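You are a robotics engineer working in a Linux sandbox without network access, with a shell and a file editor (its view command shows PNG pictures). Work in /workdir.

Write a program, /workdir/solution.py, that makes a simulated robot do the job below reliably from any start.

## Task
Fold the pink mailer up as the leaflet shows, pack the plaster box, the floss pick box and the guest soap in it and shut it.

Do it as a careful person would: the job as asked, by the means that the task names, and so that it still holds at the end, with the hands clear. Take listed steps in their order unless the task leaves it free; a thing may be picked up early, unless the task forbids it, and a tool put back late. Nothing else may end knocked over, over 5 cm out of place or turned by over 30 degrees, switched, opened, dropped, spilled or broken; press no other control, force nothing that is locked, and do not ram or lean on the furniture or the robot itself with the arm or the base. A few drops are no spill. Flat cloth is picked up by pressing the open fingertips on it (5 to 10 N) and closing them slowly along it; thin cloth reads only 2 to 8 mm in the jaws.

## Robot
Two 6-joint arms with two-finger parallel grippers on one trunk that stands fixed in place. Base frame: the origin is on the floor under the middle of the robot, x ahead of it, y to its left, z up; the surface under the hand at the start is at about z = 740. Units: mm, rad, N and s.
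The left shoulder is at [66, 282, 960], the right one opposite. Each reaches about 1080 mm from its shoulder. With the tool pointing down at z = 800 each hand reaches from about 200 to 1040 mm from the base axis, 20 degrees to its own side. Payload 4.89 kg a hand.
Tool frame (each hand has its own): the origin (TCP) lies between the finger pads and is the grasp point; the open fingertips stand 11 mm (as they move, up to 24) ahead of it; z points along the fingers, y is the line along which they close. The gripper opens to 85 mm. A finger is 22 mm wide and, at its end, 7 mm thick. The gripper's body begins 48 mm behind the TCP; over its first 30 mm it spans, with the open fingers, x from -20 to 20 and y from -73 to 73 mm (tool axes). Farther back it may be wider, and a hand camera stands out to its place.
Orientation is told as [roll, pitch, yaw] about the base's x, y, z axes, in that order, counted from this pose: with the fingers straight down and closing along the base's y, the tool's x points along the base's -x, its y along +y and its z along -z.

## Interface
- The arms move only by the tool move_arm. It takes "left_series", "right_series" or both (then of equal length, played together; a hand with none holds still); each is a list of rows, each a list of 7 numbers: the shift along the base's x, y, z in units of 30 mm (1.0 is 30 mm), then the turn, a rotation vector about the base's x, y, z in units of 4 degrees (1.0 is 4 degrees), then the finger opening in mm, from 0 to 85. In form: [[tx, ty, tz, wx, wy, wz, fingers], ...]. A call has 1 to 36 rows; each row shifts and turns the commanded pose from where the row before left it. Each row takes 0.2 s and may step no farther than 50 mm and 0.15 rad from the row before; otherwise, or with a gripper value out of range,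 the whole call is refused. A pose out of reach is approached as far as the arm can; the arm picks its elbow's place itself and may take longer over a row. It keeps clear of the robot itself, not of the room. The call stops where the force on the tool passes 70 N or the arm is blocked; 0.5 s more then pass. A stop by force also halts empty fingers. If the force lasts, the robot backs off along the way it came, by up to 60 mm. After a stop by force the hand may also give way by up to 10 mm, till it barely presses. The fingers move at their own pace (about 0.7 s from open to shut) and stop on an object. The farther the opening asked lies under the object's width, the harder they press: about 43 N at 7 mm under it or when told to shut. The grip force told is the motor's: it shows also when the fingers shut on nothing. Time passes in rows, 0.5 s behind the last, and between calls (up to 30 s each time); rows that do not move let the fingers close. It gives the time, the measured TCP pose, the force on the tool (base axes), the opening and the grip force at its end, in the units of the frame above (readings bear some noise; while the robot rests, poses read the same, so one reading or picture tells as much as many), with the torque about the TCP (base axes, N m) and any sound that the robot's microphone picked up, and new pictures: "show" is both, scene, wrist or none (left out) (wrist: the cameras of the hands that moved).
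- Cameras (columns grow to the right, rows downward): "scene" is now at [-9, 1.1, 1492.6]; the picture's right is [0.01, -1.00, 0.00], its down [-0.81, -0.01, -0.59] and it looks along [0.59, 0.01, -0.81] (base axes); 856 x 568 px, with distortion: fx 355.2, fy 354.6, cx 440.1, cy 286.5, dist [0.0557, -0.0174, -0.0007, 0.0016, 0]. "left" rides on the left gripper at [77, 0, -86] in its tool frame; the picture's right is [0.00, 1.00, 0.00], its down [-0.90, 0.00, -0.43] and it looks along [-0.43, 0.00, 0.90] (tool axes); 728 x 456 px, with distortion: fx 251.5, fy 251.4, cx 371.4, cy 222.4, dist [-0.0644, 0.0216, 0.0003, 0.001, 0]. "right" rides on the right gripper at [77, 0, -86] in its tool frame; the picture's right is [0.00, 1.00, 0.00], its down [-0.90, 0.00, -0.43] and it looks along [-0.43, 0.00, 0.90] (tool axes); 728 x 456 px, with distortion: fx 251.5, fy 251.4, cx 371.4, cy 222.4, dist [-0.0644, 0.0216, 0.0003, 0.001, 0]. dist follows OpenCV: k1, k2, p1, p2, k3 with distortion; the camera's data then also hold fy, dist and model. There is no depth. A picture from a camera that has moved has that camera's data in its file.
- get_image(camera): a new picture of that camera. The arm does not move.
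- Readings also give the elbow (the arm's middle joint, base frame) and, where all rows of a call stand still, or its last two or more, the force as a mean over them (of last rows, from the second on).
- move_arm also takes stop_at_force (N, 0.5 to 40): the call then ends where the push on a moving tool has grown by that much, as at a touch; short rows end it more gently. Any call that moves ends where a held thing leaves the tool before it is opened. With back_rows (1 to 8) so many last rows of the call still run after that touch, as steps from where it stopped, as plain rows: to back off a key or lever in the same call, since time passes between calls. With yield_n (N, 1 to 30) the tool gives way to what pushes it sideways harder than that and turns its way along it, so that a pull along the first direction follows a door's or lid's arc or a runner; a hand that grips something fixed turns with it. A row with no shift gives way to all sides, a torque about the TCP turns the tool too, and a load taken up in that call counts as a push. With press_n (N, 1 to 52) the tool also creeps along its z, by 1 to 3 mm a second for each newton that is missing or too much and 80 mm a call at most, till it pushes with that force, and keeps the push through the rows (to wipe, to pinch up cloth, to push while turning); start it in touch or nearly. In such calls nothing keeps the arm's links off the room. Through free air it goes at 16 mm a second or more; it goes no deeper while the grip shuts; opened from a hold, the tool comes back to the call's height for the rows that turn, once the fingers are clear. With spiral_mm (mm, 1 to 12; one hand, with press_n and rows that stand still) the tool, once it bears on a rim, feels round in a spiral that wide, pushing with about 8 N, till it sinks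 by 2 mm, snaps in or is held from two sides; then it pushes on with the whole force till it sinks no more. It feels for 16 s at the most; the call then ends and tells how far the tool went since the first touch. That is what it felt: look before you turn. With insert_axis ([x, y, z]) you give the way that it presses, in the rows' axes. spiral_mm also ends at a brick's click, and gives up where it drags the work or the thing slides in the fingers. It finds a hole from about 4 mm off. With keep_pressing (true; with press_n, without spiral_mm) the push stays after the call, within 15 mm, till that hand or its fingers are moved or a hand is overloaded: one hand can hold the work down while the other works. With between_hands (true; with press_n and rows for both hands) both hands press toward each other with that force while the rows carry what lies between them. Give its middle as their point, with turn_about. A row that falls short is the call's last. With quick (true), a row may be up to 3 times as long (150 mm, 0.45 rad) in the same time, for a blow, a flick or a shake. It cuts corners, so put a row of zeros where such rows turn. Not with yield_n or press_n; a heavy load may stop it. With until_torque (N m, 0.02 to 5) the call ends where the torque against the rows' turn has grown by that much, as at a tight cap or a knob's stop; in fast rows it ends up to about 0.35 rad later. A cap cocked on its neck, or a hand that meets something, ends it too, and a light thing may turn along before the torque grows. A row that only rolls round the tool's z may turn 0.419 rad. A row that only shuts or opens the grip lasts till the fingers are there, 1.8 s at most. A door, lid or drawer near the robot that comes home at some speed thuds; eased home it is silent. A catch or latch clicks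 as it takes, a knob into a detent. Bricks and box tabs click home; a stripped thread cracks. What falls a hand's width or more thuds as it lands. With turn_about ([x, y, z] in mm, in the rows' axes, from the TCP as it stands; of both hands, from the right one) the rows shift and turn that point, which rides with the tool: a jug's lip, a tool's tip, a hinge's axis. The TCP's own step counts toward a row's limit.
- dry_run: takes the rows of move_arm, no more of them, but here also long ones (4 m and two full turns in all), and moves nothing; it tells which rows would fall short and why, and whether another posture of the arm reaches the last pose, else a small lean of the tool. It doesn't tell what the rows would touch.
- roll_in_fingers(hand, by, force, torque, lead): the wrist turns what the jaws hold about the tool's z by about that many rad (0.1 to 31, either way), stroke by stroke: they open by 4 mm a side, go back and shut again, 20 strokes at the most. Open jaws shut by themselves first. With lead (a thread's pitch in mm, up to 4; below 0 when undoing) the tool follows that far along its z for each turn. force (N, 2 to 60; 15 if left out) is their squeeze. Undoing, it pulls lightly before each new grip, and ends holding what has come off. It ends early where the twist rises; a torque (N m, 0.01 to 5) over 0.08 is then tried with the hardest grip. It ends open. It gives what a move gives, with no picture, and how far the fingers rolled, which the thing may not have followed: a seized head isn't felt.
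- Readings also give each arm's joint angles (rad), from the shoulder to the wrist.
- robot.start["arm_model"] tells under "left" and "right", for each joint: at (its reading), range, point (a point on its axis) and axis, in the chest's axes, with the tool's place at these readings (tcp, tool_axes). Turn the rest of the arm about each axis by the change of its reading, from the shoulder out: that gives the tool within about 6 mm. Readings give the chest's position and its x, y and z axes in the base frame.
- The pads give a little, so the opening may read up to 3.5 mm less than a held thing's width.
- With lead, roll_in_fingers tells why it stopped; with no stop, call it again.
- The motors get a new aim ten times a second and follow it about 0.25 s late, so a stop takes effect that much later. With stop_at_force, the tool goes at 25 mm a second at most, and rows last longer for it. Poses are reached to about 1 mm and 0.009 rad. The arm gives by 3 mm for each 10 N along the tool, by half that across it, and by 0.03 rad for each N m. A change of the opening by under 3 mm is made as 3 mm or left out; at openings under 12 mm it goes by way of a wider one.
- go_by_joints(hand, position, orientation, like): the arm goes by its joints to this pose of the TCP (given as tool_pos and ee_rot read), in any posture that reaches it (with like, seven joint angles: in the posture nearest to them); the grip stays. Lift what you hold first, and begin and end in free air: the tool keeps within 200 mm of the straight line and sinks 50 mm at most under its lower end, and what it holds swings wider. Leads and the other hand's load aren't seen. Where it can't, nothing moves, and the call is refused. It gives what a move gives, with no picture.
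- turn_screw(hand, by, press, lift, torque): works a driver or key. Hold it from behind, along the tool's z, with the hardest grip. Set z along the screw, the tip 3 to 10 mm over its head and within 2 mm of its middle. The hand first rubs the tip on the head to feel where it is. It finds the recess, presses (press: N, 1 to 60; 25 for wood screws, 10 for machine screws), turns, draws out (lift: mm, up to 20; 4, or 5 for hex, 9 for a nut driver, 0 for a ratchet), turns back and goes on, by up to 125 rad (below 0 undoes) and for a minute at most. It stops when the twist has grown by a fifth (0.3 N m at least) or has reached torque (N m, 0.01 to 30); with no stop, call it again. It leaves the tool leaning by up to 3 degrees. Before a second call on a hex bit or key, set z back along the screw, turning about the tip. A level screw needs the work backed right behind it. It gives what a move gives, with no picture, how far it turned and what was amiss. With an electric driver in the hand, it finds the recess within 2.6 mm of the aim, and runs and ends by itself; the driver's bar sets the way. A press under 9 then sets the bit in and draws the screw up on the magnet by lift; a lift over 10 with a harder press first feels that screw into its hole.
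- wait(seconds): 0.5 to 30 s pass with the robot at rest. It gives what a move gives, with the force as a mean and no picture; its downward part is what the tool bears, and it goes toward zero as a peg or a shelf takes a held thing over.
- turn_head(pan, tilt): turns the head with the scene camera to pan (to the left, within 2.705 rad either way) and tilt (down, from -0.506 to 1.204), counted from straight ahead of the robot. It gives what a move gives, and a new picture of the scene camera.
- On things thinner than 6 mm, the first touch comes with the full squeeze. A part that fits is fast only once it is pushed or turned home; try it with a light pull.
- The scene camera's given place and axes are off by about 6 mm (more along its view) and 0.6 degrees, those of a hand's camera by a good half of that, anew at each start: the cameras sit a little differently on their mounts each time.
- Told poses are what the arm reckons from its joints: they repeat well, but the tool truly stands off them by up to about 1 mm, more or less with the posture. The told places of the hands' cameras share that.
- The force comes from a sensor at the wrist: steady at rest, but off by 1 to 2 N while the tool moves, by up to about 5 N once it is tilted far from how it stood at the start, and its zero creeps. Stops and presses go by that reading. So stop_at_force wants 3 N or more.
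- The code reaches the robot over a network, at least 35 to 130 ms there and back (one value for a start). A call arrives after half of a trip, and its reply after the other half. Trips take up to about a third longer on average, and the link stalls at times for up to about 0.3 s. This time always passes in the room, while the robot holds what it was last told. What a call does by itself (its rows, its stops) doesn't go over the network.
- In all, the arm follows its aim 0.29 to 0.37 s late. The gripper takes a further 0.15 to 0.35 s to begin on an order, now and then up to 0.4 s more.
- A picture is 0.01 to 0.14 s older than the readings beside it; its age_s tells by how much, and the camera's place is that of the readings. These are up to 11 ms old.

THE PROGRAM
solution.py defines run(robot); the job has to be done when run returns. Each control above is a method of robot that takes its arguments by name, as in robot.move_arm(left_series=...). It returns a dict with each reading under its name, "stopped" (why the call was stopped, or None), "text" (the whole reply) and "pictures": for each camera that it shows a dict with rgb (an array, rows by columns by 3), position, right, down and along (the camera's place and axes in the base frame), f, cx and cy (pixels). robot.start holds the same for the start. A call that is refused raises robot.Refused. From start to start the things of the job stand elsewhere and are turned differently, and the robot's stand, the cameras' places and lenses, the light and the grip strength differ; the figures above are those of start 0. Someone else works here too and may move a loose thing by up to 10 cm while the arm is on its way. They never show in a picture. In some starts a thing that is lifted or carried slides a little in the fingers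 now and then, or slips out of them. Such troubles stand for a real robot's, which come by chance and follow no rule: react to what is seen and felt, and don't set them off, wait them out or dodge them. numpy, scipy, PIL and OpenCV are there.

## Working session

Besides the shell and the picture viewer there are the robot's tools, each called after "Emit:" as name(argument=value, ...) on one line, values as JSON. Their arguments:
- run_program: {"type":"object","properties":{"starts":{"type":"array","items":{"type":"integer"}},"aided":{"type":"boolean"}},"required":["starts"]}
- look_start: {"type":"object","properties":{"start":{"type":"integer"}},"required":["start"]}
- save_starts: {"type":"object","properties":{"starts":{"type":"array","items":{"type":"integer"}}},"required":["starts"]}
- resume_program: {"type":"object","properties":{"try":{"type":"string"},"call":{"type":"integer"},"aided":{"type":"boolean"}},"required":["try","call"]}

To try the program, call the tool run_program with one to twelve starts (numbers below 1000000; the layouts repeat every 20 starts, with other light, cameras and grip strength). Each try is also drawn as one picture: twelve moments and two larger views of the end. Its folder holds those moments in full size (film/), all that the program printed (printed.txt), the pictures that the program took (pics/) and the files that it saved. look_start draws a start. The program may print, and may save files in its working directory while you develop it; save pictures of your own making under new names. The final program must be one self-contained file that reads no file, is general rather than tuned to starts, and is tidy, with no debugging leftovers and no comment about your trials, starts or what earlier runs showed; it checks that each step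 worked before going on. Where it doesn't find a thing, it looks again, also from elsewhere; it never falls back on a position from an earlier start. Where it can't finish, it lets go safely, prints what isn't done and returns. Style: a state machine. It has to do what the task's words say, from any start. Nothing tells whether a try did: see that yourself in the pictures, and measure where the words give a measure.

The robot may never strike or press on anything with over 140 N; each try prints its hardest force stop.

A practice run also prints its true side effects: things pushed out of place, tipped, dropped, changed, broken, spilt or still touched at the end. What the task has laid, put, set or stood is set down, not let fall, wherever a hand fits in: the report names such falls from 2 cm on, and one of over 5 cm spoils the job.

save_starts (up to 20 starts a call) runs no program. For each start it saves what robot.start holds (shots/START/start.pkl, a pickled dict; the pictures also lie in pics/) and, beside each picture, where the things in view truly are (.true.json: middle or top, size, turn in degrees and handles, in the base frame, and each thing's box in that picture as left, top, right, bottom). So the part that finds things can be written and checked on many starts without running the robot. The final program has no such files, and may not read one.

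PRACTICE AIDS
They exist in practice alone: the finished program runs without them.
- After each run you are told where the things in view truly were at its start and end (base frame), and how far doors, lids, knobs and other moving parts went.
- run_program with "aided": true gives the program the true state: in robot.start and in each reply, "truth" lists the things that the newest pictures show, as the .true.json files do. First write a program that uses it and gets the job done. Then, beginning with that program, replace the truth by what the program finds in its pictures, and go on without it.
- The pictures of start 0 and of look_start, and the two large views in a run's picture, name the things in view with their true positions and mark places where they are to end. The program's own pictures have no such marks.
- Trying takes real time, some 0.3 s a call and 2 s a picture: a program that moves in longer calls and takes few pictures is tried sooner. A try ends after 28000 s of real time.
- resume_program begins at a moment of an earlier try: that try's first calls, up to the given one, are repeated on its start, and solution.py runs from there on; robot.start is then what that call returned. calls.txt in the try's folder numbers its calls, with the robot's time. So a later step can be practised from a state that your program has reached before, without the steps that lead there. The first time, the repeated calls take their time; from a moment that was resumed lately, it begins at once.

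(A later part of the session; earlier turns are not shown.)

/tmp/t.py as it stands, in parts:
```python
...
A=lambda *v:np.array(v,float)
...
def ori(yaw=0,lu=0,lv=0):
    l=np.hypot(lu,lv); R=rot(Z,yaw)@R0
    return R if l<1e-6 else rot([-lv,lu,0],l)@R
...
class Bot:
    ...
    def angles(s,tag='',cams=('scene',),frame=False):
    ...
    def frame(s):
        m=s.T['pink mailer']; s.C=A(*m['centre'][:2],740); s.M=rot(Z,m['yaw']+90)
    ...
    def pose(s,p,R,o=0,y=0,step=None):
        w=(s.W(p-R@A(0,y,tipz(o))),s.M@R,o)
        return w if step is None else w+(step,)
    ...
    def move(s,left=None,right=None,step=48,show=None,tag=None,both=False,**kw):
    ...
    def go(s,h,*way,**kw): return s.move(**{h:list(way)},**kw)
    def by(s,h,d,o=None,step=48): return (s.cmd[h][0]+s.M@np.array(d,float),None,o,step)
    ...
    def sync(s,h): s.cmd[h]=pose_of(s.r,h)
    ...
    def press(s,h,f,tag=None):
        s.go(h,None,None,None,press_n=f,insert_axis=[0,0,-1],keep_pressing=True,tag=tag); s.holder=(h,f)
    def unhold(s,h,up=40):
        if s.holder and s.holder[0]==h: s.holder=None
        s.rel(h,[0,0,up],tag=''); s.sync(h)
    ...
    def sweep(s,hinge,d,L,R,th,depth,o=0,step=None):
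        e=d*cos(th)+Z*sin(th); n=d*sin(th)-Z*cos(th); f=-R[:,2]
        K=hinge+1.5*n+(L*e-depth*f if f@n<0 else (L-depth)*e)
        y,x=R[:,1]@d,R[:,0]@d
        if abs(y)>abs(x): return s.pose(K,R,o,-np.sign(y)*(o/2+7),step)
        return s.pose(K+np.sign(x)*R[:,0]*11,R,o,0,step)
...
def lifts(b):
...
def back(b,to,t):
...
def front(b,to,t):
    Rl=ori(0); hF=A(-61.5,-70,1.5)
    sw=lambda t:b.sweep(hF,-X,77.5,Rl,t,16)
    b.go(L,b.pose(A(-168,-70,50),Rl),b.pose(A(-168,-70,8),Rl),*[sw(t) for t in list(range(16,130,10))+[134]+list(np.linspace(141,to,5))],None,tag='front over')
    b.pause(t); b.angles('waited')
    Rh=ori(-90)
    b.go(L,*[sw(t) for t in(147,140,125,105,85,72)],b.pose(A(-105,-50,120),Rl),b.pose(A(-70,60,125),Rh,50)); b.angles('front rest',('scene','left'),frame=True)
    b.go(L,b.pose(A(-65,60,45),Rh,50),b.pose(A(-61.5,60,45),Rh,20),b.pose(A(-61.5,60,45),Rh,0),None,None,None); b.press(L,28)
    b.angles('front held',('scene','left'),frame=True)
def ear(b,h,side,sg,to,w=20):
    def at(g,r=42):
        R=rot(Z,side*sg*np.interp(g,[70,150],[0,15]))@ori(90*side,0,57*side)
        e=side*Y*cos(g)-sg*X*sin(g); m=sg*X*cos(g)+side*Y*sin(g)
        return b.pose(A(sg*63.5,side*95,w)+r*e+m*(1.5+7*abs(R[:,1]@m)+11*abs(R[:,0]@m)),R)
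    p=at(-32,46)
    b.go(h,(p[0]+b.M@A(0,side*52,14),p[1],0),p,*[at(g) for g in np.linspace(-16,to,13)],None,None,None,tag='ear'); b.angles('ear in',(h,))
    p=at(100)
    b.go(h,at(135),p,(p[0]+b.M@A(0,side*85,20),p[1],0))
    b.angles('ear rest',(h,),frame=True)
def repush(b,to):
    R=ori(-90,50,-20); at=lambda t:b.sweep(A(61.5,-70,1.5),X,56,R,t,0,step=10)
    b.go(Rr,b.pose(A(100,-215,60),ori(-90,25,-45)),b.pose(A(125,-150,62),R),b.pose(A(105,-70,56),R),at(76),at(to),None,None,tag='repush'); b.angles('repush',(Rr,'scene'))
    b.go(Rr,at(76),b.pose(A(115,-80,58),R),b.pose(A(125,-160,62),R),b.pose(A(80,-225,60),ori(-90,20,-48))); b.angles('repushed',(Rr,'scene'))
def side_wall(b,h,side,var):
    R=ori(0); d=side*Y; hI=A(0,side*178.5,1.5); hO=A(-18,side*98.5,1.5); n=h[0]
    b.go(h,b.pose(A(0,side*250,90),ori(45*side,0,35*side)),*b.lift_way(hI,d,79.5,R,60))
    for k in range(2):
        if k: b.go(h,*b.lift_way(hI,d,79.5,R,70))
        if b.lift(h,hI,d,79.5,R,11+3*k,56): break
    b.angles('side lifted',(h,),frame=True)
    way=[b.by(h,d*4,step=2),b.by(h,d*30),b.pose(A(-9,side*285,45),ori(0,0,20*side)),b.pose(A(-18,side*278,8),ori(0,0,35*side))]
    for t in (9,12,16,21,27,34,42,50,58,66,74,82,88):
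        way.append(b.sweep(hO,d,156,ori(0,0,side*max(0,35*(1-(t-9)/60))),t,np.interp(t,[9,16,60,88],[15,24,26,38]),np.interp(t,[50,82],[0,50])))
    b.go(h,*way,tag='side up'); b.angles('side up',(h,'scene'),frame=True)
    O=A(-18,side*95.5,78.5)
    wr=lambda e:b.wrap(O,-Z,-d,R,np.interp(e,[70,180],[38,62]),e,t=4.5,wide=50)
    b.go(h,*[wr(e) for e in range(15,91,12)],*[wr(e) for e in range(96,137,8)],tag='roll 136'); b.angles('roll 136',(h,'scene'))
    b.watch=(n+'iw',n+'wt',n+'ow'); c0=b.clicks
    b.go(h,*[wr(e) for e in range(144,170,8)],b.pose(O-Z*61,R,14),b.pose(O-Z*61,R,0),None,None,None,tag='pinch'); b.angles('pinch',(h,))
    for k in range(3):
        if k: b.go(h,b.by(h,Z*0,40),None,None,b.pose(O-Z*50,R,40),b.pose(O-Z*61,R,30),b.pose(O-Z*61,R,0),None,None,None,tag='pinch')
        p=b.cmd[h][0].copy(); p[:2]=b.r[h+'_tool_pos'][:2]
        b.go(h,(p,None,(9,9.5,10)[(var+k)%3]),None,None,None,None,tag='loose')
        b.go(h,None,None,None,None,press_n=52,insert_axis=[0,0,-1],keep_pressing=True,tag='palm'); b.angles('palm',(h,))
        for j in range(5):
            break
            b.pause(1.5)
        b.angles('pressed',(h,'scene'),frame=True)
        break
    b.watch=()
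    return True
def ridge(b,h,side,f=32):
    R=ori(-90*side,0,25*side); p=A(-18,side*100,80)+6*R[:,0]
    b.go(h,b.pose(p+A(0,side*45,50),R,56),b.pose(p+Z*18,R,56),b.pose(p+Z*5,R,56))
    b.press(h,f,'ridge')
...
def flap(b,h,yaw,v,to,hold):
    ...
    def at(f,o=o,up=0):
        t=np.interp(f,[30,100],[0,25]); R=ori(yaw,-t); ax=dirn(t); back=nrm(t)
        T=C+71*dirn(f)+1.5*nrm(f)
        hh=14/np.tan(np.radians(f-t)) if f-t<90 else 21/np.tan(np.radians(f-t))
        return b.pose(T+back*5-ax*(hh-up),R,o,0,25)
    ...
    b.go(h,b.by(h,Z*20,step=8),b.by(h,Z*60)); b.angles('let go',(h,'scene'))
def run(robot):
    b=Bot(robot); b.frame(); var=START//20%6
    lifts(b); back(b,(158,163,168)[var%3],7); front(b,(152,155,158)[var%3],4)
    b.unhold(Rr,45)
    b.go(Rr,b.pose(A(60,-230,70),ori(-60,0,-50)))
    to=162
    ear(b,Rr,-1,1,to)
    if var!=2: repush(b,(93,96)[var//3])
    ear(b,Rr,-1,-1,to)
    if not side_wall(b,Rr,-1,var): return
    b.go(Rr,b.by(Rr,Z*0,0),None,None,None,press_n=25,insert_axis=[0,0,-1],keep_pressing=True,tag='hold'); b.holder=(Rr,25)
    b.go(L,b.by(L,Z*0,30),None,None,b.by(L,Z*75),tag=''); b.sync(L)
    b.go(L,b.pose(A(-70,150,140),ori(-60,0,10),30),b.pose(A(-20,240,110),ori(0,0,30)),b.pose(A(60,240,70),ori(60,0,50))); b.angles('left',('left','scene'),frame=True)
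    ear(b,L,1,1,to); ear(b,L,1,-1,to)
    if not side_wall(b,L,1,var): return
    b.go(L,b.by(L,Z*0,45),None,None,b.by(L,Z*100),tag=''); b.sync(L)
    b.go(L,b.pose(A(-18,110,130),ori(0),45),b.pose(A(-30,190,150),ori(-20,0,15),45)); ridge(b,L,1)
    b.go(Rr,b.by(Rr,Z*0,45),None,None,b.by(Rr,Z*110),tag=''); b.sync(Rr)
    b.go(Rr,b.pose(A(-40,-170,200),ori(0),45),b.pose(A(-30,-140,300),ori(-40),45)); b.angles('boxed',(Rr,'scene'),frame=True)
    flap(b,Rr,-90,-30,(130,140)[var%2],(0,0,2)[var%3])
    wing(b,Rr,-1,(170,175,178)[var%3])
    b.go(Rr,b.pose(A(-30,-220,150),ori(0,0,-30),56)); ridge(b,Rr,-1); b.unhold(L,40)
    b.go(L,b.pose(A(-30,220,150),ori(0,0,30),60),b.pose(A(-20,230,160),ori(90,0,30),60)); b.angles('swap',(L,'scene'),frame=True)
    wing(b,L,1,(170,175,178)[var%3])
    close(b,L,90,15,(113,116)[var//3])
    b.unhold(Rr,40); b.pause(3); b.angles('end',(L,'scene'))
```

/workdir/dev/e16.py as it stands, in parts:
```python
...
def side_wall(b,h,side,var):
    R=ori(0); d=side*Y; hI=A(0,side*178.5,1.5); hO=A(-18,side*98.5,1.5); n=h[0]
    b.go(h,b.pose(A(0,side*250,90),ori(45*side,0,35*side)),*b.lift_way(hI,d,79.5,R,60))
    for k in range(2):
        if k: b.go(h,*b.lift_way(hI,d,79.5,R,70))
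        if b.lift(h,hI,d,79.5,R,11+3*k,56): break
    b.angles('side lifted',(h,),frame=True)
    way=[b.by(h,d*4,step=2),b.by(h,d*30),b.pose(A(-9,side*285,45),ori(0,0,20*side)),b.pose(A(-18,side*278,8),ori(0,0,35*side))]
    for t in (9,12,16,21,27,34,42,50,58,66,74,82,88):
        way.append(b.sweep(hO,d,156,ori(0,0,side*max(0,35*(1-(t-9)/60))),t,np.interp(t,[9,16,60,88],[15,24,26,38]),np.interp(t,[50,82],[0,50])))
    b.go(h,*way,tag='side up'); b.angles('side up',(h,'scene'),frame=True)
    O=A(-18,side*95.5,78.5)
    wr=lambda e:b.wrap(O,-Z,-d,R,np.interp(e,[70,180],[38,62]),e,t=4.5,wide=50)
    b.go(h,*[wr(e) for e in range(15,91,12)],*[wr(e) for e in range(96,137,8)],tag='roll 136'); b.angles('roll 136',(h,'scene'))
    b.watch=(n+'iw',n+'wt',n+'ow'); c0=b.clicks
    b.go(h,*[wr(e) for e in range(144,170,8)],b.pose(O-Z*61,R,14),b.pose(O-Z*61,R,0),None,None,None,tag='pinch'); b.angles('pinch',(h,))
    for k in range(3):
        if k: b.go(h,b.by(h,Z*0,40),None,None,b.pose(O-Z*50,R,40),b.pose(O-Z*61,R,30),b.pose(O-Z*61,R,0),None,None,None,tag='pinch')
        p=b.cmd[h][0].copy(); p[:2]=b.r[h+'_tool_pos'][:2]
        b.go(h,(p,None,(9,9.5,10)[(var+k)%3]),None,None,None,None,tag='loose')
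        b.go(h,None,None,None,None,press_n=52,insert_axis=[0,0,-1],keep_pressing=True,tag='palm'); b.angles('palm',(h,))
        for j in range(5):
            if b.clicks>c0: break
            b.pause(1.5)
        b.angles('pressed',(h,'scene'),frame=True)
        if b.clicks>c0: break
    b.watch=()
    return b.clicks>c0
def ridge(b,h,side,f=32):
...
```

```bash
cd /workdir && python3 - <<'E'
s=open('dev/e16.py').read()
a=s.index("    Rh=ori(-90)\n    b.go(L,*[sw(t) for t in(147"); e=s.index("def ear(")
s=s[:a]+'''    Rh=ori(90)
    b.go(L,*[sw(t) for t in(147,140,125,105,85,72)],b.pose(A(-105,-50,120),Rl),b.pose(A(-90,130,130),Rl),b.pose(A(-30,250,110),ori(20,0,25)))
    b.unhold(Rr,40)
    b.move(right=[b.pose(A(-20,-200,120),ori(20,0,-30),50),b.pose(A(-75,-160,130),ori(60,0,-10),50),b.pose(A(-66,-60,120),Rh,50)],left=[b.pose(A(60,240,70),ori(60,0,50))]); b.angles('front rest',('scene','right'),frame=True)
    b.go(Rr,b.pose(A(-65,-60,45),Rh,50),b.pose(A(-61.5,-60,45),Rh,20),b.pose(A(-61.5,-60,45),Rh,0),None,None,None); b.press(Rr,28)
    b.angles('front held',('scene','right'),frame=True)
'''+s[e:]
a=s.index("def repush"); e=s.index("def side_wall")
s=s[:a]+'''def repush(b,to):
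    R=ori(90,48,22); at=lambda t:b.sweep(A(61.5,70,1.5),X,56,R,t,0,step=10)
    b.go(L,b.pose(A(100,215,60),ori(90,25,45)),b.pose(A(125,150,62),R),b.pose(A(105,70,56),R),at(76),at(to),None,None,tag='repush'); b.angles('repush',(L,'scene'))
    b.go(L,at(76),b.pose(A(115,80,58),R),b.pose(A(125,160,62),R),b.pose(A(80,225,60),ori(90,20,48))); b.angles('repushed',(L,'scene'))
'''+s[e:]
a=s.index("def run(robot)"); e=s.index("    flap(b,Rr,")
s=s[:a]+'''def run(robot):
    b=Bot(robot); b.frame(); var=START//20%6
    lifts(b); back(b,(158,163,168)[var%3],7); front(b,(152,155,158)[var%3],4)
    to=162
    ear(b,L,1,1,to)
    if var!=2: repush(b,(93,96)[var//3])
    ear(b,L,1,-1,to)
    if not side_wall(b,L,1,var): return
    b.go(L,b.by(L,Z*0,0),None,None,None,press_n=25,insert_axis=[0,0,-1],keep_pressing=True,tag='hold'); b.holder=(L,25)
    b.go(Rr,b.by(Rr,Z*0,30),None,None,b.by(Rr,Z*75),tag=''); b.sync(Rr)
    b.go(Rr,b.pose(A(-70,-150,140),ori(60,0,-10),30),b.pose(A(-20,-240,110),ori(0,0,-30)),b.pose(A(60,-240,70),ori(-60,0,-50))); b.angles('right',('right','scene'),frame=True)
    ear(b,Rr,-1,1,to); ear(b,Rr,-1,-1,to)
    if not side_wall(b,Rr,-1,var): return
    b.holder=None
    b.move(**{h:[b.by(h,Z*0,45),None,None,b.by(h,Z*100)] for h in H},tag=''); b.sync(L); b.sync(Rr)
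    b.move(left=[b.pose(A(-25,110,130),ori(0),45),b.pose(A(-30,190,150),ori(-20,0,15),45)],right=[b.pose(A(-40,-170,200),ori(0),45),b.pose(A(-30,-140,300),ori(-40),45)]); b.angles('boxed',(Rr,'scene'),frame=True)
    ridge(b,L,1); b.angles('ridge',(Rr,'scene'),frame=True)
'''+s[e:]
open('dev/e16.py','w').write(s)
E
cat dev/lib4.py dev/e16.py > solution.py
sed 's/return b.clicks>c0/return True/; s/if b.clicks>c0: break/break/' solution.py > /tmp/t.py
python3 dev/fake.py /tmp/t.py 0 | cut -c1-260
```

```text
calls 166 time 247
```

Emit:
run_program(starts=[360,380,400,420,440,460], aided=true)

```text
start 360: the program ran to its end; ended at 303 s after 187 calls; force stops 0; side effects: none; picture: runs/016_start360/film.png
truly, at the start (base frame, mm): pink mailer middle [506.0, 311.0, 741.0], turned -90.0 degrees; plaster box middle [592.0, -132.0, 752.0], turned 140.0 degrees; pink mailer inside top [510.0, 311.0, 743.0], turned -90.0 degrees; floss pick box middle [542.0, -198.0, 752.0], turned 143.0 degrees; guest soap middle [492.0, -264.0, 753.0], turned 146.0 degrees; pink mailer back wall middle [606.0, 311.0, 741.0], turned to -0.0 degrees (shut 90.0, open 0.0); pink mailer lid middle [704.0, 312.0, 741.0], turned to 0.0 degrees (shut 90.0, open 0.0); pink mailer right back ear middle [605.0, 188.0, 741.0], turned to 0.0 degrees (shut 90.0, open 0.0); pink mailer right lid wing middle [705.0, 196.0, 741.0], turned to 0.0 degrees (shut 90.0, open 0.0); pink mailer left back ear middle [604.0, 434.0, 741.0], turned to 0.0 degrees (shut 90.0, open 0.0); pink mailer left lid wing middle [703.0, 428.0, 741.0], turned to 0.0 degrees (shut 90.0, open 0.0); pink mailer tuck flap middle [799.0, 312.0, 741.0], turned to -0.0 degrees (shut 90.0,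 open 0.0); pink mailer right outer wall middle [507.0, 174.0, 741.0], turned to -0.0 degrees (shut 90.0, open 0.0); order tray middle [542.0, -198.0, 746.0], turned 143.0 degrees; pink mailer right wall top middle [507.0, 132.0, 741.0], turned to 0.0 degrees (shut 90.0, open 0.0); pink mailer left outer wall middle [505.0, 448.0, 741.0], turned to 0.0 degrees (shut 90.0, open 0.0)
truly, at the end (base frame, mm): plaster box middle [592.0, -132.0, 752.0], turned 140.0 degrees; floss pick box middle [542.0, -198.0, 752.0], turned 143.0 degrees; guest soap middle [492.0, -264.0, 753.0], turned 146.0 degrees; pink mailer right wall top middle [511.0, 218.0, 819.0], turned to 88.7 degrees (shut 90.0, open 0.0); pink mailer right lid wing middle [512.0, 226.0, 788.0], turned to 89.3 degrees (shut 90.0, open 0.0); pink mailer front wall middle [447.0, 312.0, 780.0], turned to 89.3 degrees (shut 90.0, open 0.0); pink mailer tuck flap middle [450.0, 312.0, 780.0], turned to 88.8 degrees (shut 90.0, open 0.0); pink mailer right outer wall middle [511.0, 215.0, 780.0], turned to 89.7 degrees (shut 90.0, open 0.0); pink mailer right front ear middle [476.0, 218.0, 779.0], turned to 89.5 degrees (shut 90.0, open 0.0); pink mailer right inner wall middle [511.0, 222.0, 781.0], turned to 90.7 degrees (shut 90.0, open 0.0); pink mailer lid middle [509.0, 313.0, 817.0], turned to 90.8 degrees (shut 90.0, open 0.0); pink mailer left wall top middle [507.0, 409.0, 818.0], turned to 93.4 degrees (shut 90.0, open 0.0); pink mailer left inner wall middle [507.0, 405.0, 780.0], turned to 86.1 degrees (shut 90.0, open 0.0); pink mailer left outer wall middle [507.0, 412.0, 780.0], turned to 89.7 degrees (shut 90.0, open 0.0); pink mailer back wall middle [570.0, 315.0, 780.0], turned to 91.0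 degrees (shut 90.0, open 0.0); order tray middle [542.0, -198.0, 746.0], turned 143.0 degrees
truly, parts that move: pink mailer back wall turns from 90 (shut) to 0 (open) degrees: -0 at the start, -0 to 152.4 on the way, 91 at the end; pink mailer lid turns from 90 (shut) to 0 (open) degrees: 0 at the start, -2 to 90.8 on the way, 90.8 at the end; pink mailer right back ear turns from 90 (shut) to 0 (open) degrees: 0 at the start, -44.4 to 160.8 on the way, 90 at the end; pink mailer right lid wing turns from 90 (shut) to 0 (open) degrees: 0 at the start, 0 to 168.3 on the way, 89.3 at the end; pink mailer left back ear turns from 90 (shut) to 0 (open) degrees: 0 at the start, -44.4 to 155.3 on the way, 89.6 at the end; pink mailer left lid wing turns from 90 (shut) to 0 (open) degrees: 0 at the start, -2.4 to 169.1 on the way, 92.8 at the end; pink mailer tuck flap turns from 90 (shut) to 0 (open) degrees: -0 at the start, -0 to 128.4 on the way, 88.8 at the end; pink mailer right outer wall turns from 90 (shut) to 0 (open) degrees: -0 at the start, -0.1 to 90.4 on the way, 89.7 at the end

start 380: the program ran to its end; ended at 206 s after 112 calls; force stops 1, the hardest at 70 N; side effects: mailer is still touched; mailer front is still touched; mailer left front ear is still touched; mailer left side is still touched; picture: runs/016_start380/film.png
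truly, at the start (base frame, mm): pink mailer middle [506.0, 311.0, 741.0], turned -90.0 degrees; plaster box middle [592.0, -132.0, 752.0], turned 140.0 degrees; pink mailer inside top [510.0, 311.0, 743.0], turned -90.0 degrees; floss pick box middle [542.0, -198.0, 752.0], turned 143.0 degrees; guest soap middle [492.0, -264.0, 753.0], turned 146.0 degrees; pink mailer back wall middle [606.0, 311.0, 741.0], turned to -0.0 degrees (shut 90.0, open 0.0); order tray middle [542.0, -198.0, 746.0], turned 143.0 degrees; pink mailer front wall middle [406.0, 310.0, 741.0], turned to 0.0 degrees (shut 90.0, open 0.0); pink mailer right outer wall middle [507.0, 174.0, 741.0], turned to -0.0 degrees (shut 90.0, open 0.0); pink mailer right back ear middle [605.0, 188.0, 741.0], turned to 0.0 degrees (shut 90.0, open 0.0); pink mailer left outer wall middle [505.0, 448.0, 741.0], turned to 0.0 degrees (shut 90.0, open 0.0); pink mailer right front ear middle [408.0, 187.0, 741.0], turned to -0.0 degrees (shut 90.0, open 0.0); pink mailer left back ear middle [604.0, 434.0, 741.0], turned to 0.0 degrees (shut 90.0, open 0.0); pink mailer left front ear middle [407.0, 433.0, 741.0], turned to -0.0 degrees (shut 90.0, open 0.0); pink mailer right wall top middle [507.0, 132.0, 741.0], turned to 0.0 degrees (shut 90.0, open 0.0); pink mailer left wall top middle [505.0, 490.0, 741.0], turned to 0.0 degrees (shut 90.0, open 0.0)
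truly, at the end (base frame, mm): pink mailer middle [519.0, 311.0, 741.0], turned -91.0 degrees; pink mailer inside top [523.0, 311.0, 743.0], turned -91.0 degrees; pink mailer left front ear middle [486.0, 406.0, 779.0], turned to 90.9 degrees (shut 90.0, open 0.0); pink mailer left outer wall middle [521.0, 448.0, 744.0], turned to 3.6 degrees (shut 90.0, open 0.0); pink mailer front wall middle [458.0, 312.0, 780.0], turned to 89.6 degrees (shut 90.0, open 0.0); pink mailer right front ear middle [449.0, 190.0, 779.0], turned to -15.8 degrees (shut 90.0, open 0.0); pink mailer left wall top middle [521.0, 490.0, 747.0], turned to -0.1 degrees (shut 90.0, open 0.0); pink mailer left back ear middle [598.0, 428.0, 779.0], turned to -33.7 degrees (shut 90.0, open 0.0); pink mailer right outer wall middle [518.0, 174.0, 742.0], turned to 0.0 degrees (shut 90.0, open 0.0); pink mailer left inner wall middle [522.0, 526.0, 766.0], turned to 27.6 degrees (shut 90.0, open 0.0); pink mailer back wall middle [581.0, 310.0, 780.0], turned to 90.1 degrees (shut 90.0, open 0.0); pink mailer left lid wing middle [581.0, 426.0, 878.0], turned to 1.3 degrees (shut 90.0, open 0.0); pink mailer right wall top middle [517.0, 132.0, 742.0], turned to 0.9 degrees (shut 90.0, open 0.0); pink mailer right back ear middle [595.0, 192.0, 779.0], turned to -33.6 degrees (shut 90.0, open 0.0); pink mailer right lid wing middle [579.0, 194.0, 878.0], turned to 0.0 degrees (shut 90.0, open 0.0); pink mailer lid middle [581.0, 310.0, 878.0], turned to 0.0 degrees (shut 90.0, open 0.0)
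truly, parts that move: pink mailer back wall turns from 90 (shut) to 0 (open) degrees: -0 at the start, -0 to 159.3 on the way, 90.1 at the end; pink mailer front wall turns from 90 (shut) to 0 (open) degrees: 0 at the start, 0 to 151.2 on the way, 89.6 at the end; pink mailer right outer wall turns from 90 (shut) to 0 (open) degrees: -0 at the start, -0.1 to 0.1 on the way, 0 at the end; pink mailer right back ear turns from 90 (shut) to 0 (open) degrees: 0 at the start, -68.3 to 0.1 on the way, -33.6 at the end; pink mailer left outer wall turns from 90 (shut) to 0 (open) degrees: 0 at the start, 0 to 10.5 on the way, 3.6 at the end; pink mailer right front ear turns from 90 (shut) to 0 (open) degrees: -0 at the start, -38.1 to -0 on the way, -15.8 at the end; pink mailer left back ear turns from 90 (shut) to 0 (open) degrees: 0 at the start, -68.3 to 0 on the way, -33.7 at the end; pink mailer left front ear turns from 90 (shut) to 0 (open) degrees: -0 at the start, -38.1 to 166 on the way, 90.9 at the end

start 400: the program ran to its end; ended at 247 s after 133 calls; force stops 0; side effects: mailer right side is still touched; mailer right roll is still touched; mailer left side is still touched; mailer left roll is still touched; mailer left inner is still touched; picture: runs/016_start400/film.png
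truly, at the start (base frame, mm): pink mailer middle [506.0, 311.0, 741.0], turned -90.0 degrees; plaster box middle [592.0, -132.0, 752.0], turned 140.0 degrees; pink mailer inside top [510.0, 311.0, 743.0], turned -90.0 degrees; floss pick box middle [542.0, -198.0, 752.0], turned 143.0 degrees; guest soap middle [492.0, -264.0, 753.0], turned 146.0 degrees; order tray middle [542.0, -198.0, 746.0], turned 143.0 degrees; pink mailer left lid wing middle [703.0, 428.0, 741.0], turned to 0.0 degrees (shut 90.0, open 0.0); pink mailer left back ear middle [604.0, 434.0, 741.0], turned to 0.0 degrees (shut 90.0, open 0.0); pink mailer lid middle [704.0, 312.0, 741.0], turned to 0.0 degrees (shut 90.0, open 0.0); pink mailer back wall middle [606.0, 311.0, 741.0], turned to -0.0 degrees (shut 90.0, open 0.0); pink mailer left outer wall middle [505.0, 448.0, 741.0], turned to 0.0 degrees (shut 90.0, open 0.0); pink mailer left wall top middle [505.0, 490.0, 741.0], turned to 0.0 degrees (shut 90.0, open 0.0); pink mailer left inner wall middle [505.0, 531.0, 741.0], turned to 0.0 degrees (shut 90.0, open 0.0); pink mailer tuck flap middle [799.0, 312.0, 741.0], turned to -0.0 degrees (shut 90.0, open 0.0); pink mailer right inner wall middle [507.0, 91.0, 741.0], turned to 0.0 degrees (shut 90.0, open 0.0); pink mailer right wall top middle [507.0, 132.0, 741.0], turned to 0.0 degrees (shut 90.0, open 0.0)
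truly, at the end (base frame, mm): pink mailer middle [517.0, 307.0, 741.0], turned -90.0 degrees; pink mailer inside top [521.0, 307.0, 743.0], turned -90.0 degrees; pink mailer left front ear middle [484.0, 403.0, 779.0], turned to 89.6 degrees (shut 90.0, open 0.0); pink mailer right outer wall middle [517.0, 209.0, 780.0], turned to 89.9 degrees (shut 90.0, open 0.0); pink mailer right inner wall middle [517.0, 216.0, 783.0], turned to 109.0 degrees (shut 90.0, open 0.0); pink mailer right front ear middle [483.0, 213.0, 779.0], turned to 89.6 degrees (shut 90.0, open 0.0); pink mailer left inner wall middle [518.0, 399.0, 780.0], turned to 85.6 degrees (shut 90.0, open 0.0); pink mailer left outer wall middle [518.0, 406.0, 780.0], turned to 89.7 degrees (shut 90.0, open 0.0); pink mailer right wall top middle [517.0, 212.0, 820.0], turned to 69.9 degrees (shut 90.0, open 0.0); pink mailer left wall top middle [518.0, 403.0, 818.0], turned to 94.8 degrees (shut 90.0, open 0.0); pink mailer front wall middle [456.0, 308.0, 780.0], turned to 89.5 degrees (shut 90.0, open 0.0); pink mailer right back ear middle [607.0, 200.0, 776.0], turned to -63.9 degrees (shut 90.0, open 0.0); pink mailer left back ear middle [608.0, 414.0, 776.0], turned to -64.3 degrees (shut 90.0, open 0.0); pink mailer back wall middle [583.0, 307.0, 780.0], turned to 84.1 degrees (shut 90.0, open 0.0); pink mailer left lid wing middle [593.0, 423.0, 878.0], turned to 0.0 degrees (shut 90.0, open 0.0); pink mailer lid middle [593.0, 307.0, 878.0], turned to 0.4 degrees (shut 90.0, open 0.0)
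truly, parts that move: pink mailer left lid wing turns from 90 (shut) to 0 (open) degrees: 0 at the start, 0 to 0 on the way, 0 at the end; pink mailer left back ear turns from 90 (shut) to 0 (open) degrees: 0 at the start, -75.9 to 0 on the way, -64.3 at the end; pink mailer lid turns from 90 (shut) to 0 (open) degrees: 0 at the start, 0 to 9.7 on the way, 0.4 at the end; pink mailer back wall turns from 90 (shut) to 0 (open) degrees: -0 at the start, -0 to 161.7 on the way, 84.1 at the end; pink mailer left outer wall turns from 90 (shut) to 0 (open) degrees: 0 at the start, 0 to 90.4 on the way, 89.7 at the end; pink mailer left wall top turns from 90 (shut) to 0 (open) degrees: 0 at the start, 0 to 94.8 on the way, 94.8 at the end; pink mailer left inner wall turns from 90 (shut) to 0 (open) degrees: 0 at the start, 0 to 127 on the way, 85.6 at the end; pink mailer tuck flap turns from 90 (shut) to 0 (open) degrees: -0 at the start, -0 to 59.4 on the way, 28 at the end

start 420: the program ran to its end; ended at 309 s after 189 calls; force stops 0; side effects: none; picture: runs/016_start420/film.png
truly, at the start (base frame, mm): pink mailer middle [506.0, 311.0, 741.0], turned -90.0 degrees; plaster box middle [592.0, -132.0, 752.0], turned 140.0 degrees; pink mailer inside top [510.0, 311.0, 743.0], turned -90.0 degrees; floss pick box middle [542.0, -198.0, 752.0], turned 143.0 degrees; guest soap middle [492.0, -264.0, 753.0], turned 146.0 degrees; pink mailer back wall middle [606.0, 311.0, 741.0], turned to -0.0 degrees (shut 90.0, open 0.0); pink mailer left back ear middle [604.0, 434.0, 741.0], turned to 0.0 degrees (shut 90.0, open 0.0); pink mailer lid middle [704.0, 312.0, 741.0], turned to 0.0 degrees (shut 90.0, open 0.0); pink mailer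 left outer wall middle [505.0, 448.0, 741.0], turned to 0.0 degrees (shut 90.0, open 0.0); order tray middle [542.0, -198.0, 746.0], turned 143.0 degrees; pink mailer right back ear middle [605.0, 188.0, 741.0], turned to 0.0 degrees (shut 90.0, open 0.0); pink mailer left lid wing middle [703.0, 428.0, 741.0], turned to 0.0 degrees (shut 90.0, open 0.0); pink mailer front wall middle [406.0, 310.0, 741.0], turned to 0.0 degrees (shut 90.0, open 0.0); pink mailer right outer wall middle [507.0, 174.0, 741.0], turned to -0.0 degrees (shut 90.0, open 0.0); pink mailer left wall top middle [505.0, 490.0, 741.0], turned to 0.0 degrees (shut 90.0, open 0.0); pink mailer right lid wing middle [705.0, 196.0, 741.0], turned to 0.0 degrees (shut 90.0, open 0.0)
truly, at the end (base frame, mm): plaster box middle [592.0, -132.0, 752.0], turned 140.0 degrees; floss pick box middle [542.0, -198.0, 752.0], turned 143.0 degrees; guest soap middle [492.0, -264.0, 753.0], turned 146.0 degrees; pink mailer right wall top middle [507.0, 218.0, 818.0], turned to 92.8 degrees (shut 90.0, open 0.0); pink mailer right lid wing middle [508.0, 227.0, 788.0], turned to 91.5 degrees (shut 90.0, open 0.0); pink mailer front wall middle [445.0, 312.0, 780.0], turned to 89.3 degrees (shut 90.0, open 0.0); pink mailer tuck flap middle [448.0, 312.0, 780.0], turned to 88.9 degrees (shut 90.0, open 0.0); pink mailer right outer wall middle [507.0, 214.0, 780.0], turned to 89.7 degrees (shut 90.0, open 0.0); pink mailer right inner wall middle [507.0, 221.0, 780.0], turned to 86.7 degrees (shut 90.0, open 0.0); pink mailer lid middle [507.0, 313.0, 817.0], turned to 90.8 degrees (shut 90.0, open 0.0); pink mailer right front ear middle [473.0, 217.0, 779.0], turned to 89.6 degrees (shut 90.0, open 0.0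); pink mailer left wall top middle [506.0, 408.0, 818.0], turned to 93.4 degrees (shut 90.0, open 0.0); pink mailer left lid wing middle [507.0, 400.0, 788.0], turned to 89.7 degrees (shut 90.0, open 0.0); pink mailer left inner wall middle [506.0, 404.0, 780.0], turned to 86.1 degrees (shut 90.0, open 0.0); pink mailer left outer wall middle [506.0, 411.0, 780.0], turned to 89.7 degrees (shut 90.0, open 0.0); pink mailer back wall middle [567.0, 313.0, 780.0], turned to 91.0 degrees (shut 90.0, open 0.0)
truly, parts that move: pink mailer back wall turns from 90 (shut) to 0 (open) degrees: -0 at the start, -0 to 152.6 on the way, 91 at the end; pink mailer left back ear turns from 90 (shut) to 0 (open) degrees: 0 at the start, -45 to 154.6 on the way, 89.6 at the end; pink mailer lid turns from 90 (shut) to 0 (open) degrees: 0 at the start, -2.3 to 91.2 on the way, 90.8 at the end; pink mailer left outer wall turns from 90 (shut) to 0 (open) degrees: 0 at the start, 0 to 90.4 on the way, 89.7 at the end; pink mailer right back ear turns from 90 (shut) to 0 (open) degrees: 0 at the start, -45 to 159.8 on the way, 90 at the end; pink mailer left lid wing turns from 90 (shut) to 0 (open) degrees: 0 at the start, -2.6 to 169.5 on the way, 89.7 at the end; pink mailer front wall turns from 90 (shut) to 0 (open) degrees: 0 at the start, 0 to 148.5 on the way, 89.3 at the end; pink mailer right outer wall turns from 90 (shut) to 0 (open) degrees: -0 at the start, -0.1 to 90.3 on the way, 89.7 at the end

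start 440: the program ran to its end; ended at 296 s after 183 calls; force stops 0; side effects: none; picture: runs/016_start440/film.png
truly, at the start (base frame, mm): pink mailer middle [506.0, 311.0, 741.0], turned -90.0 degrees; plaster box middle [592.0, -132.0, 752.0], turned 140.0 degrees; pink mailer inside top [510.0, 311.0, 743.0], turned -90.0 degrees; floss pick box middle [542.0, -198.0, 752.0], turned 143.0 degrees; guest soap middle [492.0, -264.0, 753.0], turned 146.0 degrees; pink mailer lid middle [704.0, 312.0, 741.0], turned to 0.0 degrees (shut 90.0, open 0.0); pink mailer left lid wing middle [703.0, 428.0, 741.0], turned to 0.0 degrees (shut 90.0, open 0.0); pink mailer tuck flap middle [799.0, 312.0, 741.0], turned to -0.0 degrees (shut 90.0, open 0.0); pink mailer back wall middle [606.0, 311.0, 741.0], turned to -0.0 degrees (shut 90.0, open 0.0); pink mailer left back ear middle [604.0, 434.0, 741.0], turned to 0.0 degrees (shut 90.0, open 0.0); order tray middle [542.0, -198.0, 746.0], turned 143.0 degrees; pink mailer right lid wing middle [705.0, 196.0, 741.0], turned to 0.0 degrees (shut 90.0, open 0.0); pink mailer right back ear middle [605.0, 188.0, 741.0], turned to 0.0 degrees (shut 90.0, open 0.0); pink mailer left outer wall middle [505.0, 448.0, 741.0], turned to 0.0 degrees (shut 90.0, open 0.0); pink mailer left wall top middle [505.0, 490.0, 741.0], turned to 0.0 degrees (shut 90.0, open 0.0); mailer leaflet middle [928.0, 127.0, 873.0], turned -107.0 degrees
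truly, at the end (base frame, mm): plaster box middle [592.0, -132.0, 752.0], turned 140.0 degrees; floss pick box middle [542.0, -198.0, 752.0], turned 143.0 degrees; guest soap middle [492.0, -264.0, 753.0], turned 146.0 degrees; pink mailer right wall top middle [506.0, 222.0, 818.0], turned to 93.4 degrees (shut 90.0, open 0.0); pink mailer right lid wing middle [508.0, 231.0, 787.0], turned to 90.8 degrees (shut 90.0, open 0.0); pink mailer right outer wall middle [506.0, 219.0, 780.0], turned to 89.6 degrees (shut 90.0, open 0.0); pink mailer right front ear middle [472.0, 223.0, 779.0], turned to 89.5 degrees (shut 90.0, open 0.0); pink mailer right inner wall middle [506.0, 226.0, 780.0], turned to 86.1 degrees (shut 90.0, open 0.0); pink mailer front wall middle [444.0, 318.0, 780.0], turned to 89.3 degrees (shut 90.0, open 0.0); pink mailer tuck flap middle [447.0, 318.0, 779.0], turned to 88.3 degrees (shut 90.0, open 0.0); pink mailer lid middle [506.0, 318.0, 816.0], turned to 91.4 degrees (shut 90.0, open 0.0); pink mailer right back ear middle [593.0, 214.0, 779.0], turned to -71.6 degrees (shut 90.0, open 0.0); pink mailer left wall top middle [506.0, 413.0, 818.0], turned to 92.9 degrees (shut 90.0, open 0.0); pink mailer left inner wall middle [506.0, 409.0, 780.0], turned to 86.6 degrees (shut 90.0, open 0.0); pink mailer left outer wall middle [506.0, 416.0, 780.0], turned to 89.7 degrees (shut 90.0, open 0.0); pink mailer back wall middle [567.0, 318.0, 780.0], turned to 90.8 degrees (shut 90.0, open 0.0)
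truly, parts that move: pink mailer lid turns from 90 (shut) to 0 (open) degrees: 0 at the start, -1.3 to 91.4 on the way, 91.4 at the end; pink mailer left lid wing turns from 90 (shut) to 0 (open) degrees: 0 at the start, -5.5 to 172 on the way, 91.4 at the end; pink mailer tuck flap turns from 90 (shut) to 0 (open) degrees: -0 at the start, -0 to 124.4 on the way, 88.3 at the end; pink mailer back wall turns from 90 (shut) to 0 (open) degrees: -0 at the start, -0 to 159.4 on the way, 90.8 at the end; pink mailer left back ear turns from 90 (shut) to 0 (open) degrees: 0 at the start, -68.4 to 154.9 on the way, 89.6 at the end; pink mailer right lid wing turns from 90 (shut) to 0 (open) degrees: 0 at the start, 0 to 172 on the way, 90.8 at the end; pink mailer right back ear turns from 90 (shut) to 0 (open) degrees: 0 at the start, -89.1 to 0.1 on the way, -71.6 at the end; pink mailer left outer wall turns from 90 (shut) to 0 (open) degrees: 0 at the start, 0 to 90.3 on the way, 89.7 at the end

start 460: the program ran to its end; ended at 200 s after 103 calls; force stops 0; side effects: mailer is still touched; mailer front is still touched; mailer left front ear is still touched; mailer left side is still touched; mailer left inner is still touched; picture: runs/016_start460/film.png
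truly, at the start (base frame, mm): pink mailer middle [506.0, 311.0, 741.0], turned -90.0 degrees; plaster box middle [592.0, -132.0, 752.0], turned 140.0 degrees; pink mailer inside top [510.0, 311.0, 743.0], turned -90.0 degrees; floss pick box middle [542.0, -198.0, 752.0], turned 143.0 degrees; guest soap middle [492.0, -264.0, 753.0], turned 146.0 degrees; order tray middle [542.0, -198.0, 746.0], turned 143.0 degrees; pink mailer back wall middle [606.0, 311.0, 741.0], turned to -0.0 degrees (shut 90.0, open 0.0); pink mailer left back ear middle [604.0, 434.0, 741.0], turned to 0.0 degrees (shut 90.0, open 0.0); pink mailer left outer wall middle [505.0, 448.0, 741.0], turned to 0.0 degrees (shut 90.0, open 0.0); pink mailer lid middle [704.0, 312.0, 741.0], turned to 0.0 degrees (shut 90.0, open 0.0); pink mailer left lid wing middle [703.0, 428.0, 741.0], turned to 0.0 degrees (shut 90.0, open 0.0); pink mailer left wall top middle [505.0, 490.0, 741.0], turned to 0.0 degrees (shut 90.0, open 0.0); pink mailer right back ear middle [605.0, 188.0, 741.0], turned to 0.0 degrees (shut 90.0, open 0.0); grey tub middle [568.0, -475.0, 760.0], turned -90.0 degrees; pink mailer left inner wall middle [505.0, 531.0, 741.0], turned to 0.0 degrees (shut 90.0, open 0.0); pink mailer front wall middle [406.0, 310.0, 741.0], turned to 0.0 degrees (shut 90.0, open 0.0)
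truly, at the end (base frame, mm): pink mailer middle [512.0, 312.0, 741.0], turned -91.0 degrees; plaster box middle [592.0, -132.0, 752.0], turned 140.0 degrees; pink mailer inside top [516.0, 312.0, 743.0], turned -91.0 degrees; pink mailer left front ear middle [479.0, 407.0, 779.0], turned to 90.1 degrees (shut 90.0, open 0.0); pink mailer left outer wall middle [514.0, 449.0, 743.0], turned to 2.8 degrees (shut 90.0, open 0.0); pink mailer left inner wall middle [514.0, 455.0, 747.0], turned to 154.1 degrees (shut 90.0, open 0.0); pink mailer front wall middle [450.0, 313.0, 780.0], turned to 89.2 degrees (shut 90.0, open 0.0); pink mailer right front ear middle [439.0, 192.0, 779.0], turned to -21.4 degrees (shut 90.0, open 0.0); pink mailer left wall top middle [514.0, 490.0, 747.0], turned to 24.6 degrees (shut 90.0, open 0.0); pink mailer left back ear middle [598.0, 427.0, 776.0], turned to -40.7 degrees (shut 90.0, open 0.0); pink mailer right outer wall middle [511.0, 175.0, 742.0], turned to 0.3 degrees (shut 90.0, open 0.0); pink mailer back wall middle [579.0, 311.0, 780.0], turned to 82.1 degrees (shut 90.0, open 0.0); pink mailer right wall top middle [510.0, 133.0, 742.0], turned to 0.8 degrees (shut 90.0, open 0.0); pink mailer left lid wing middle [592.0, 427.0, 877.0], turned to 5.2 degrees (shut 90.0, open 0.0); pink mailer right back ear middle [595.0, 195.0, 776.0], turned to -40.5 degrees (shut 90.0, open 0.0); pink mailer right lid wing middle [592.0, 195.0, 877.0], turned to 0.0 degrees (shut 90.0, open 0.0)
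truly, parts that move: pink mailer back wall turns from 90 (shut) to 0 (open) degrees: -0 at the start, -0 to 161.9 on the way, 82.1 at the end; pink mailer left back ear turns from 90 (shut) to 0 (open) degrees: 0 at the start, -76.4 to 0 on the way, -40.7 at the end; pink mailer left outer wall turns from 90 (shut) to 0 (open) degrees: 0 at the start, 0 to 32.7 on the way, 2.8 at the end; pink mailer lid turns from 90 (shut) to 0 (open) degrees: 0 at the start, -0.7 to 9.6 on the way, -0.7 at the end; pink mailer left lid wing turns from 90 (shut) to 0 (open) degrees: 0 at the start, 0 to 5.2 on the way, 5.2 at the end; pink mailer left wall top turns from 90 (shut) to 0 (open) degrees: 0 at the start, 0 to 24.9 on the way, 24.6 at the end; pink mailer right back ear turns from 90 (shut) to 0 (open) degrees: 0 at the start, -76.4 to 0.1 on the way, -40.5 at the end; pink mailer left inner wall turns from 90 (shut) to 0 (open) degrees: 0 at the start, 0 to 154.6 on the way, 154.1 at the end
```

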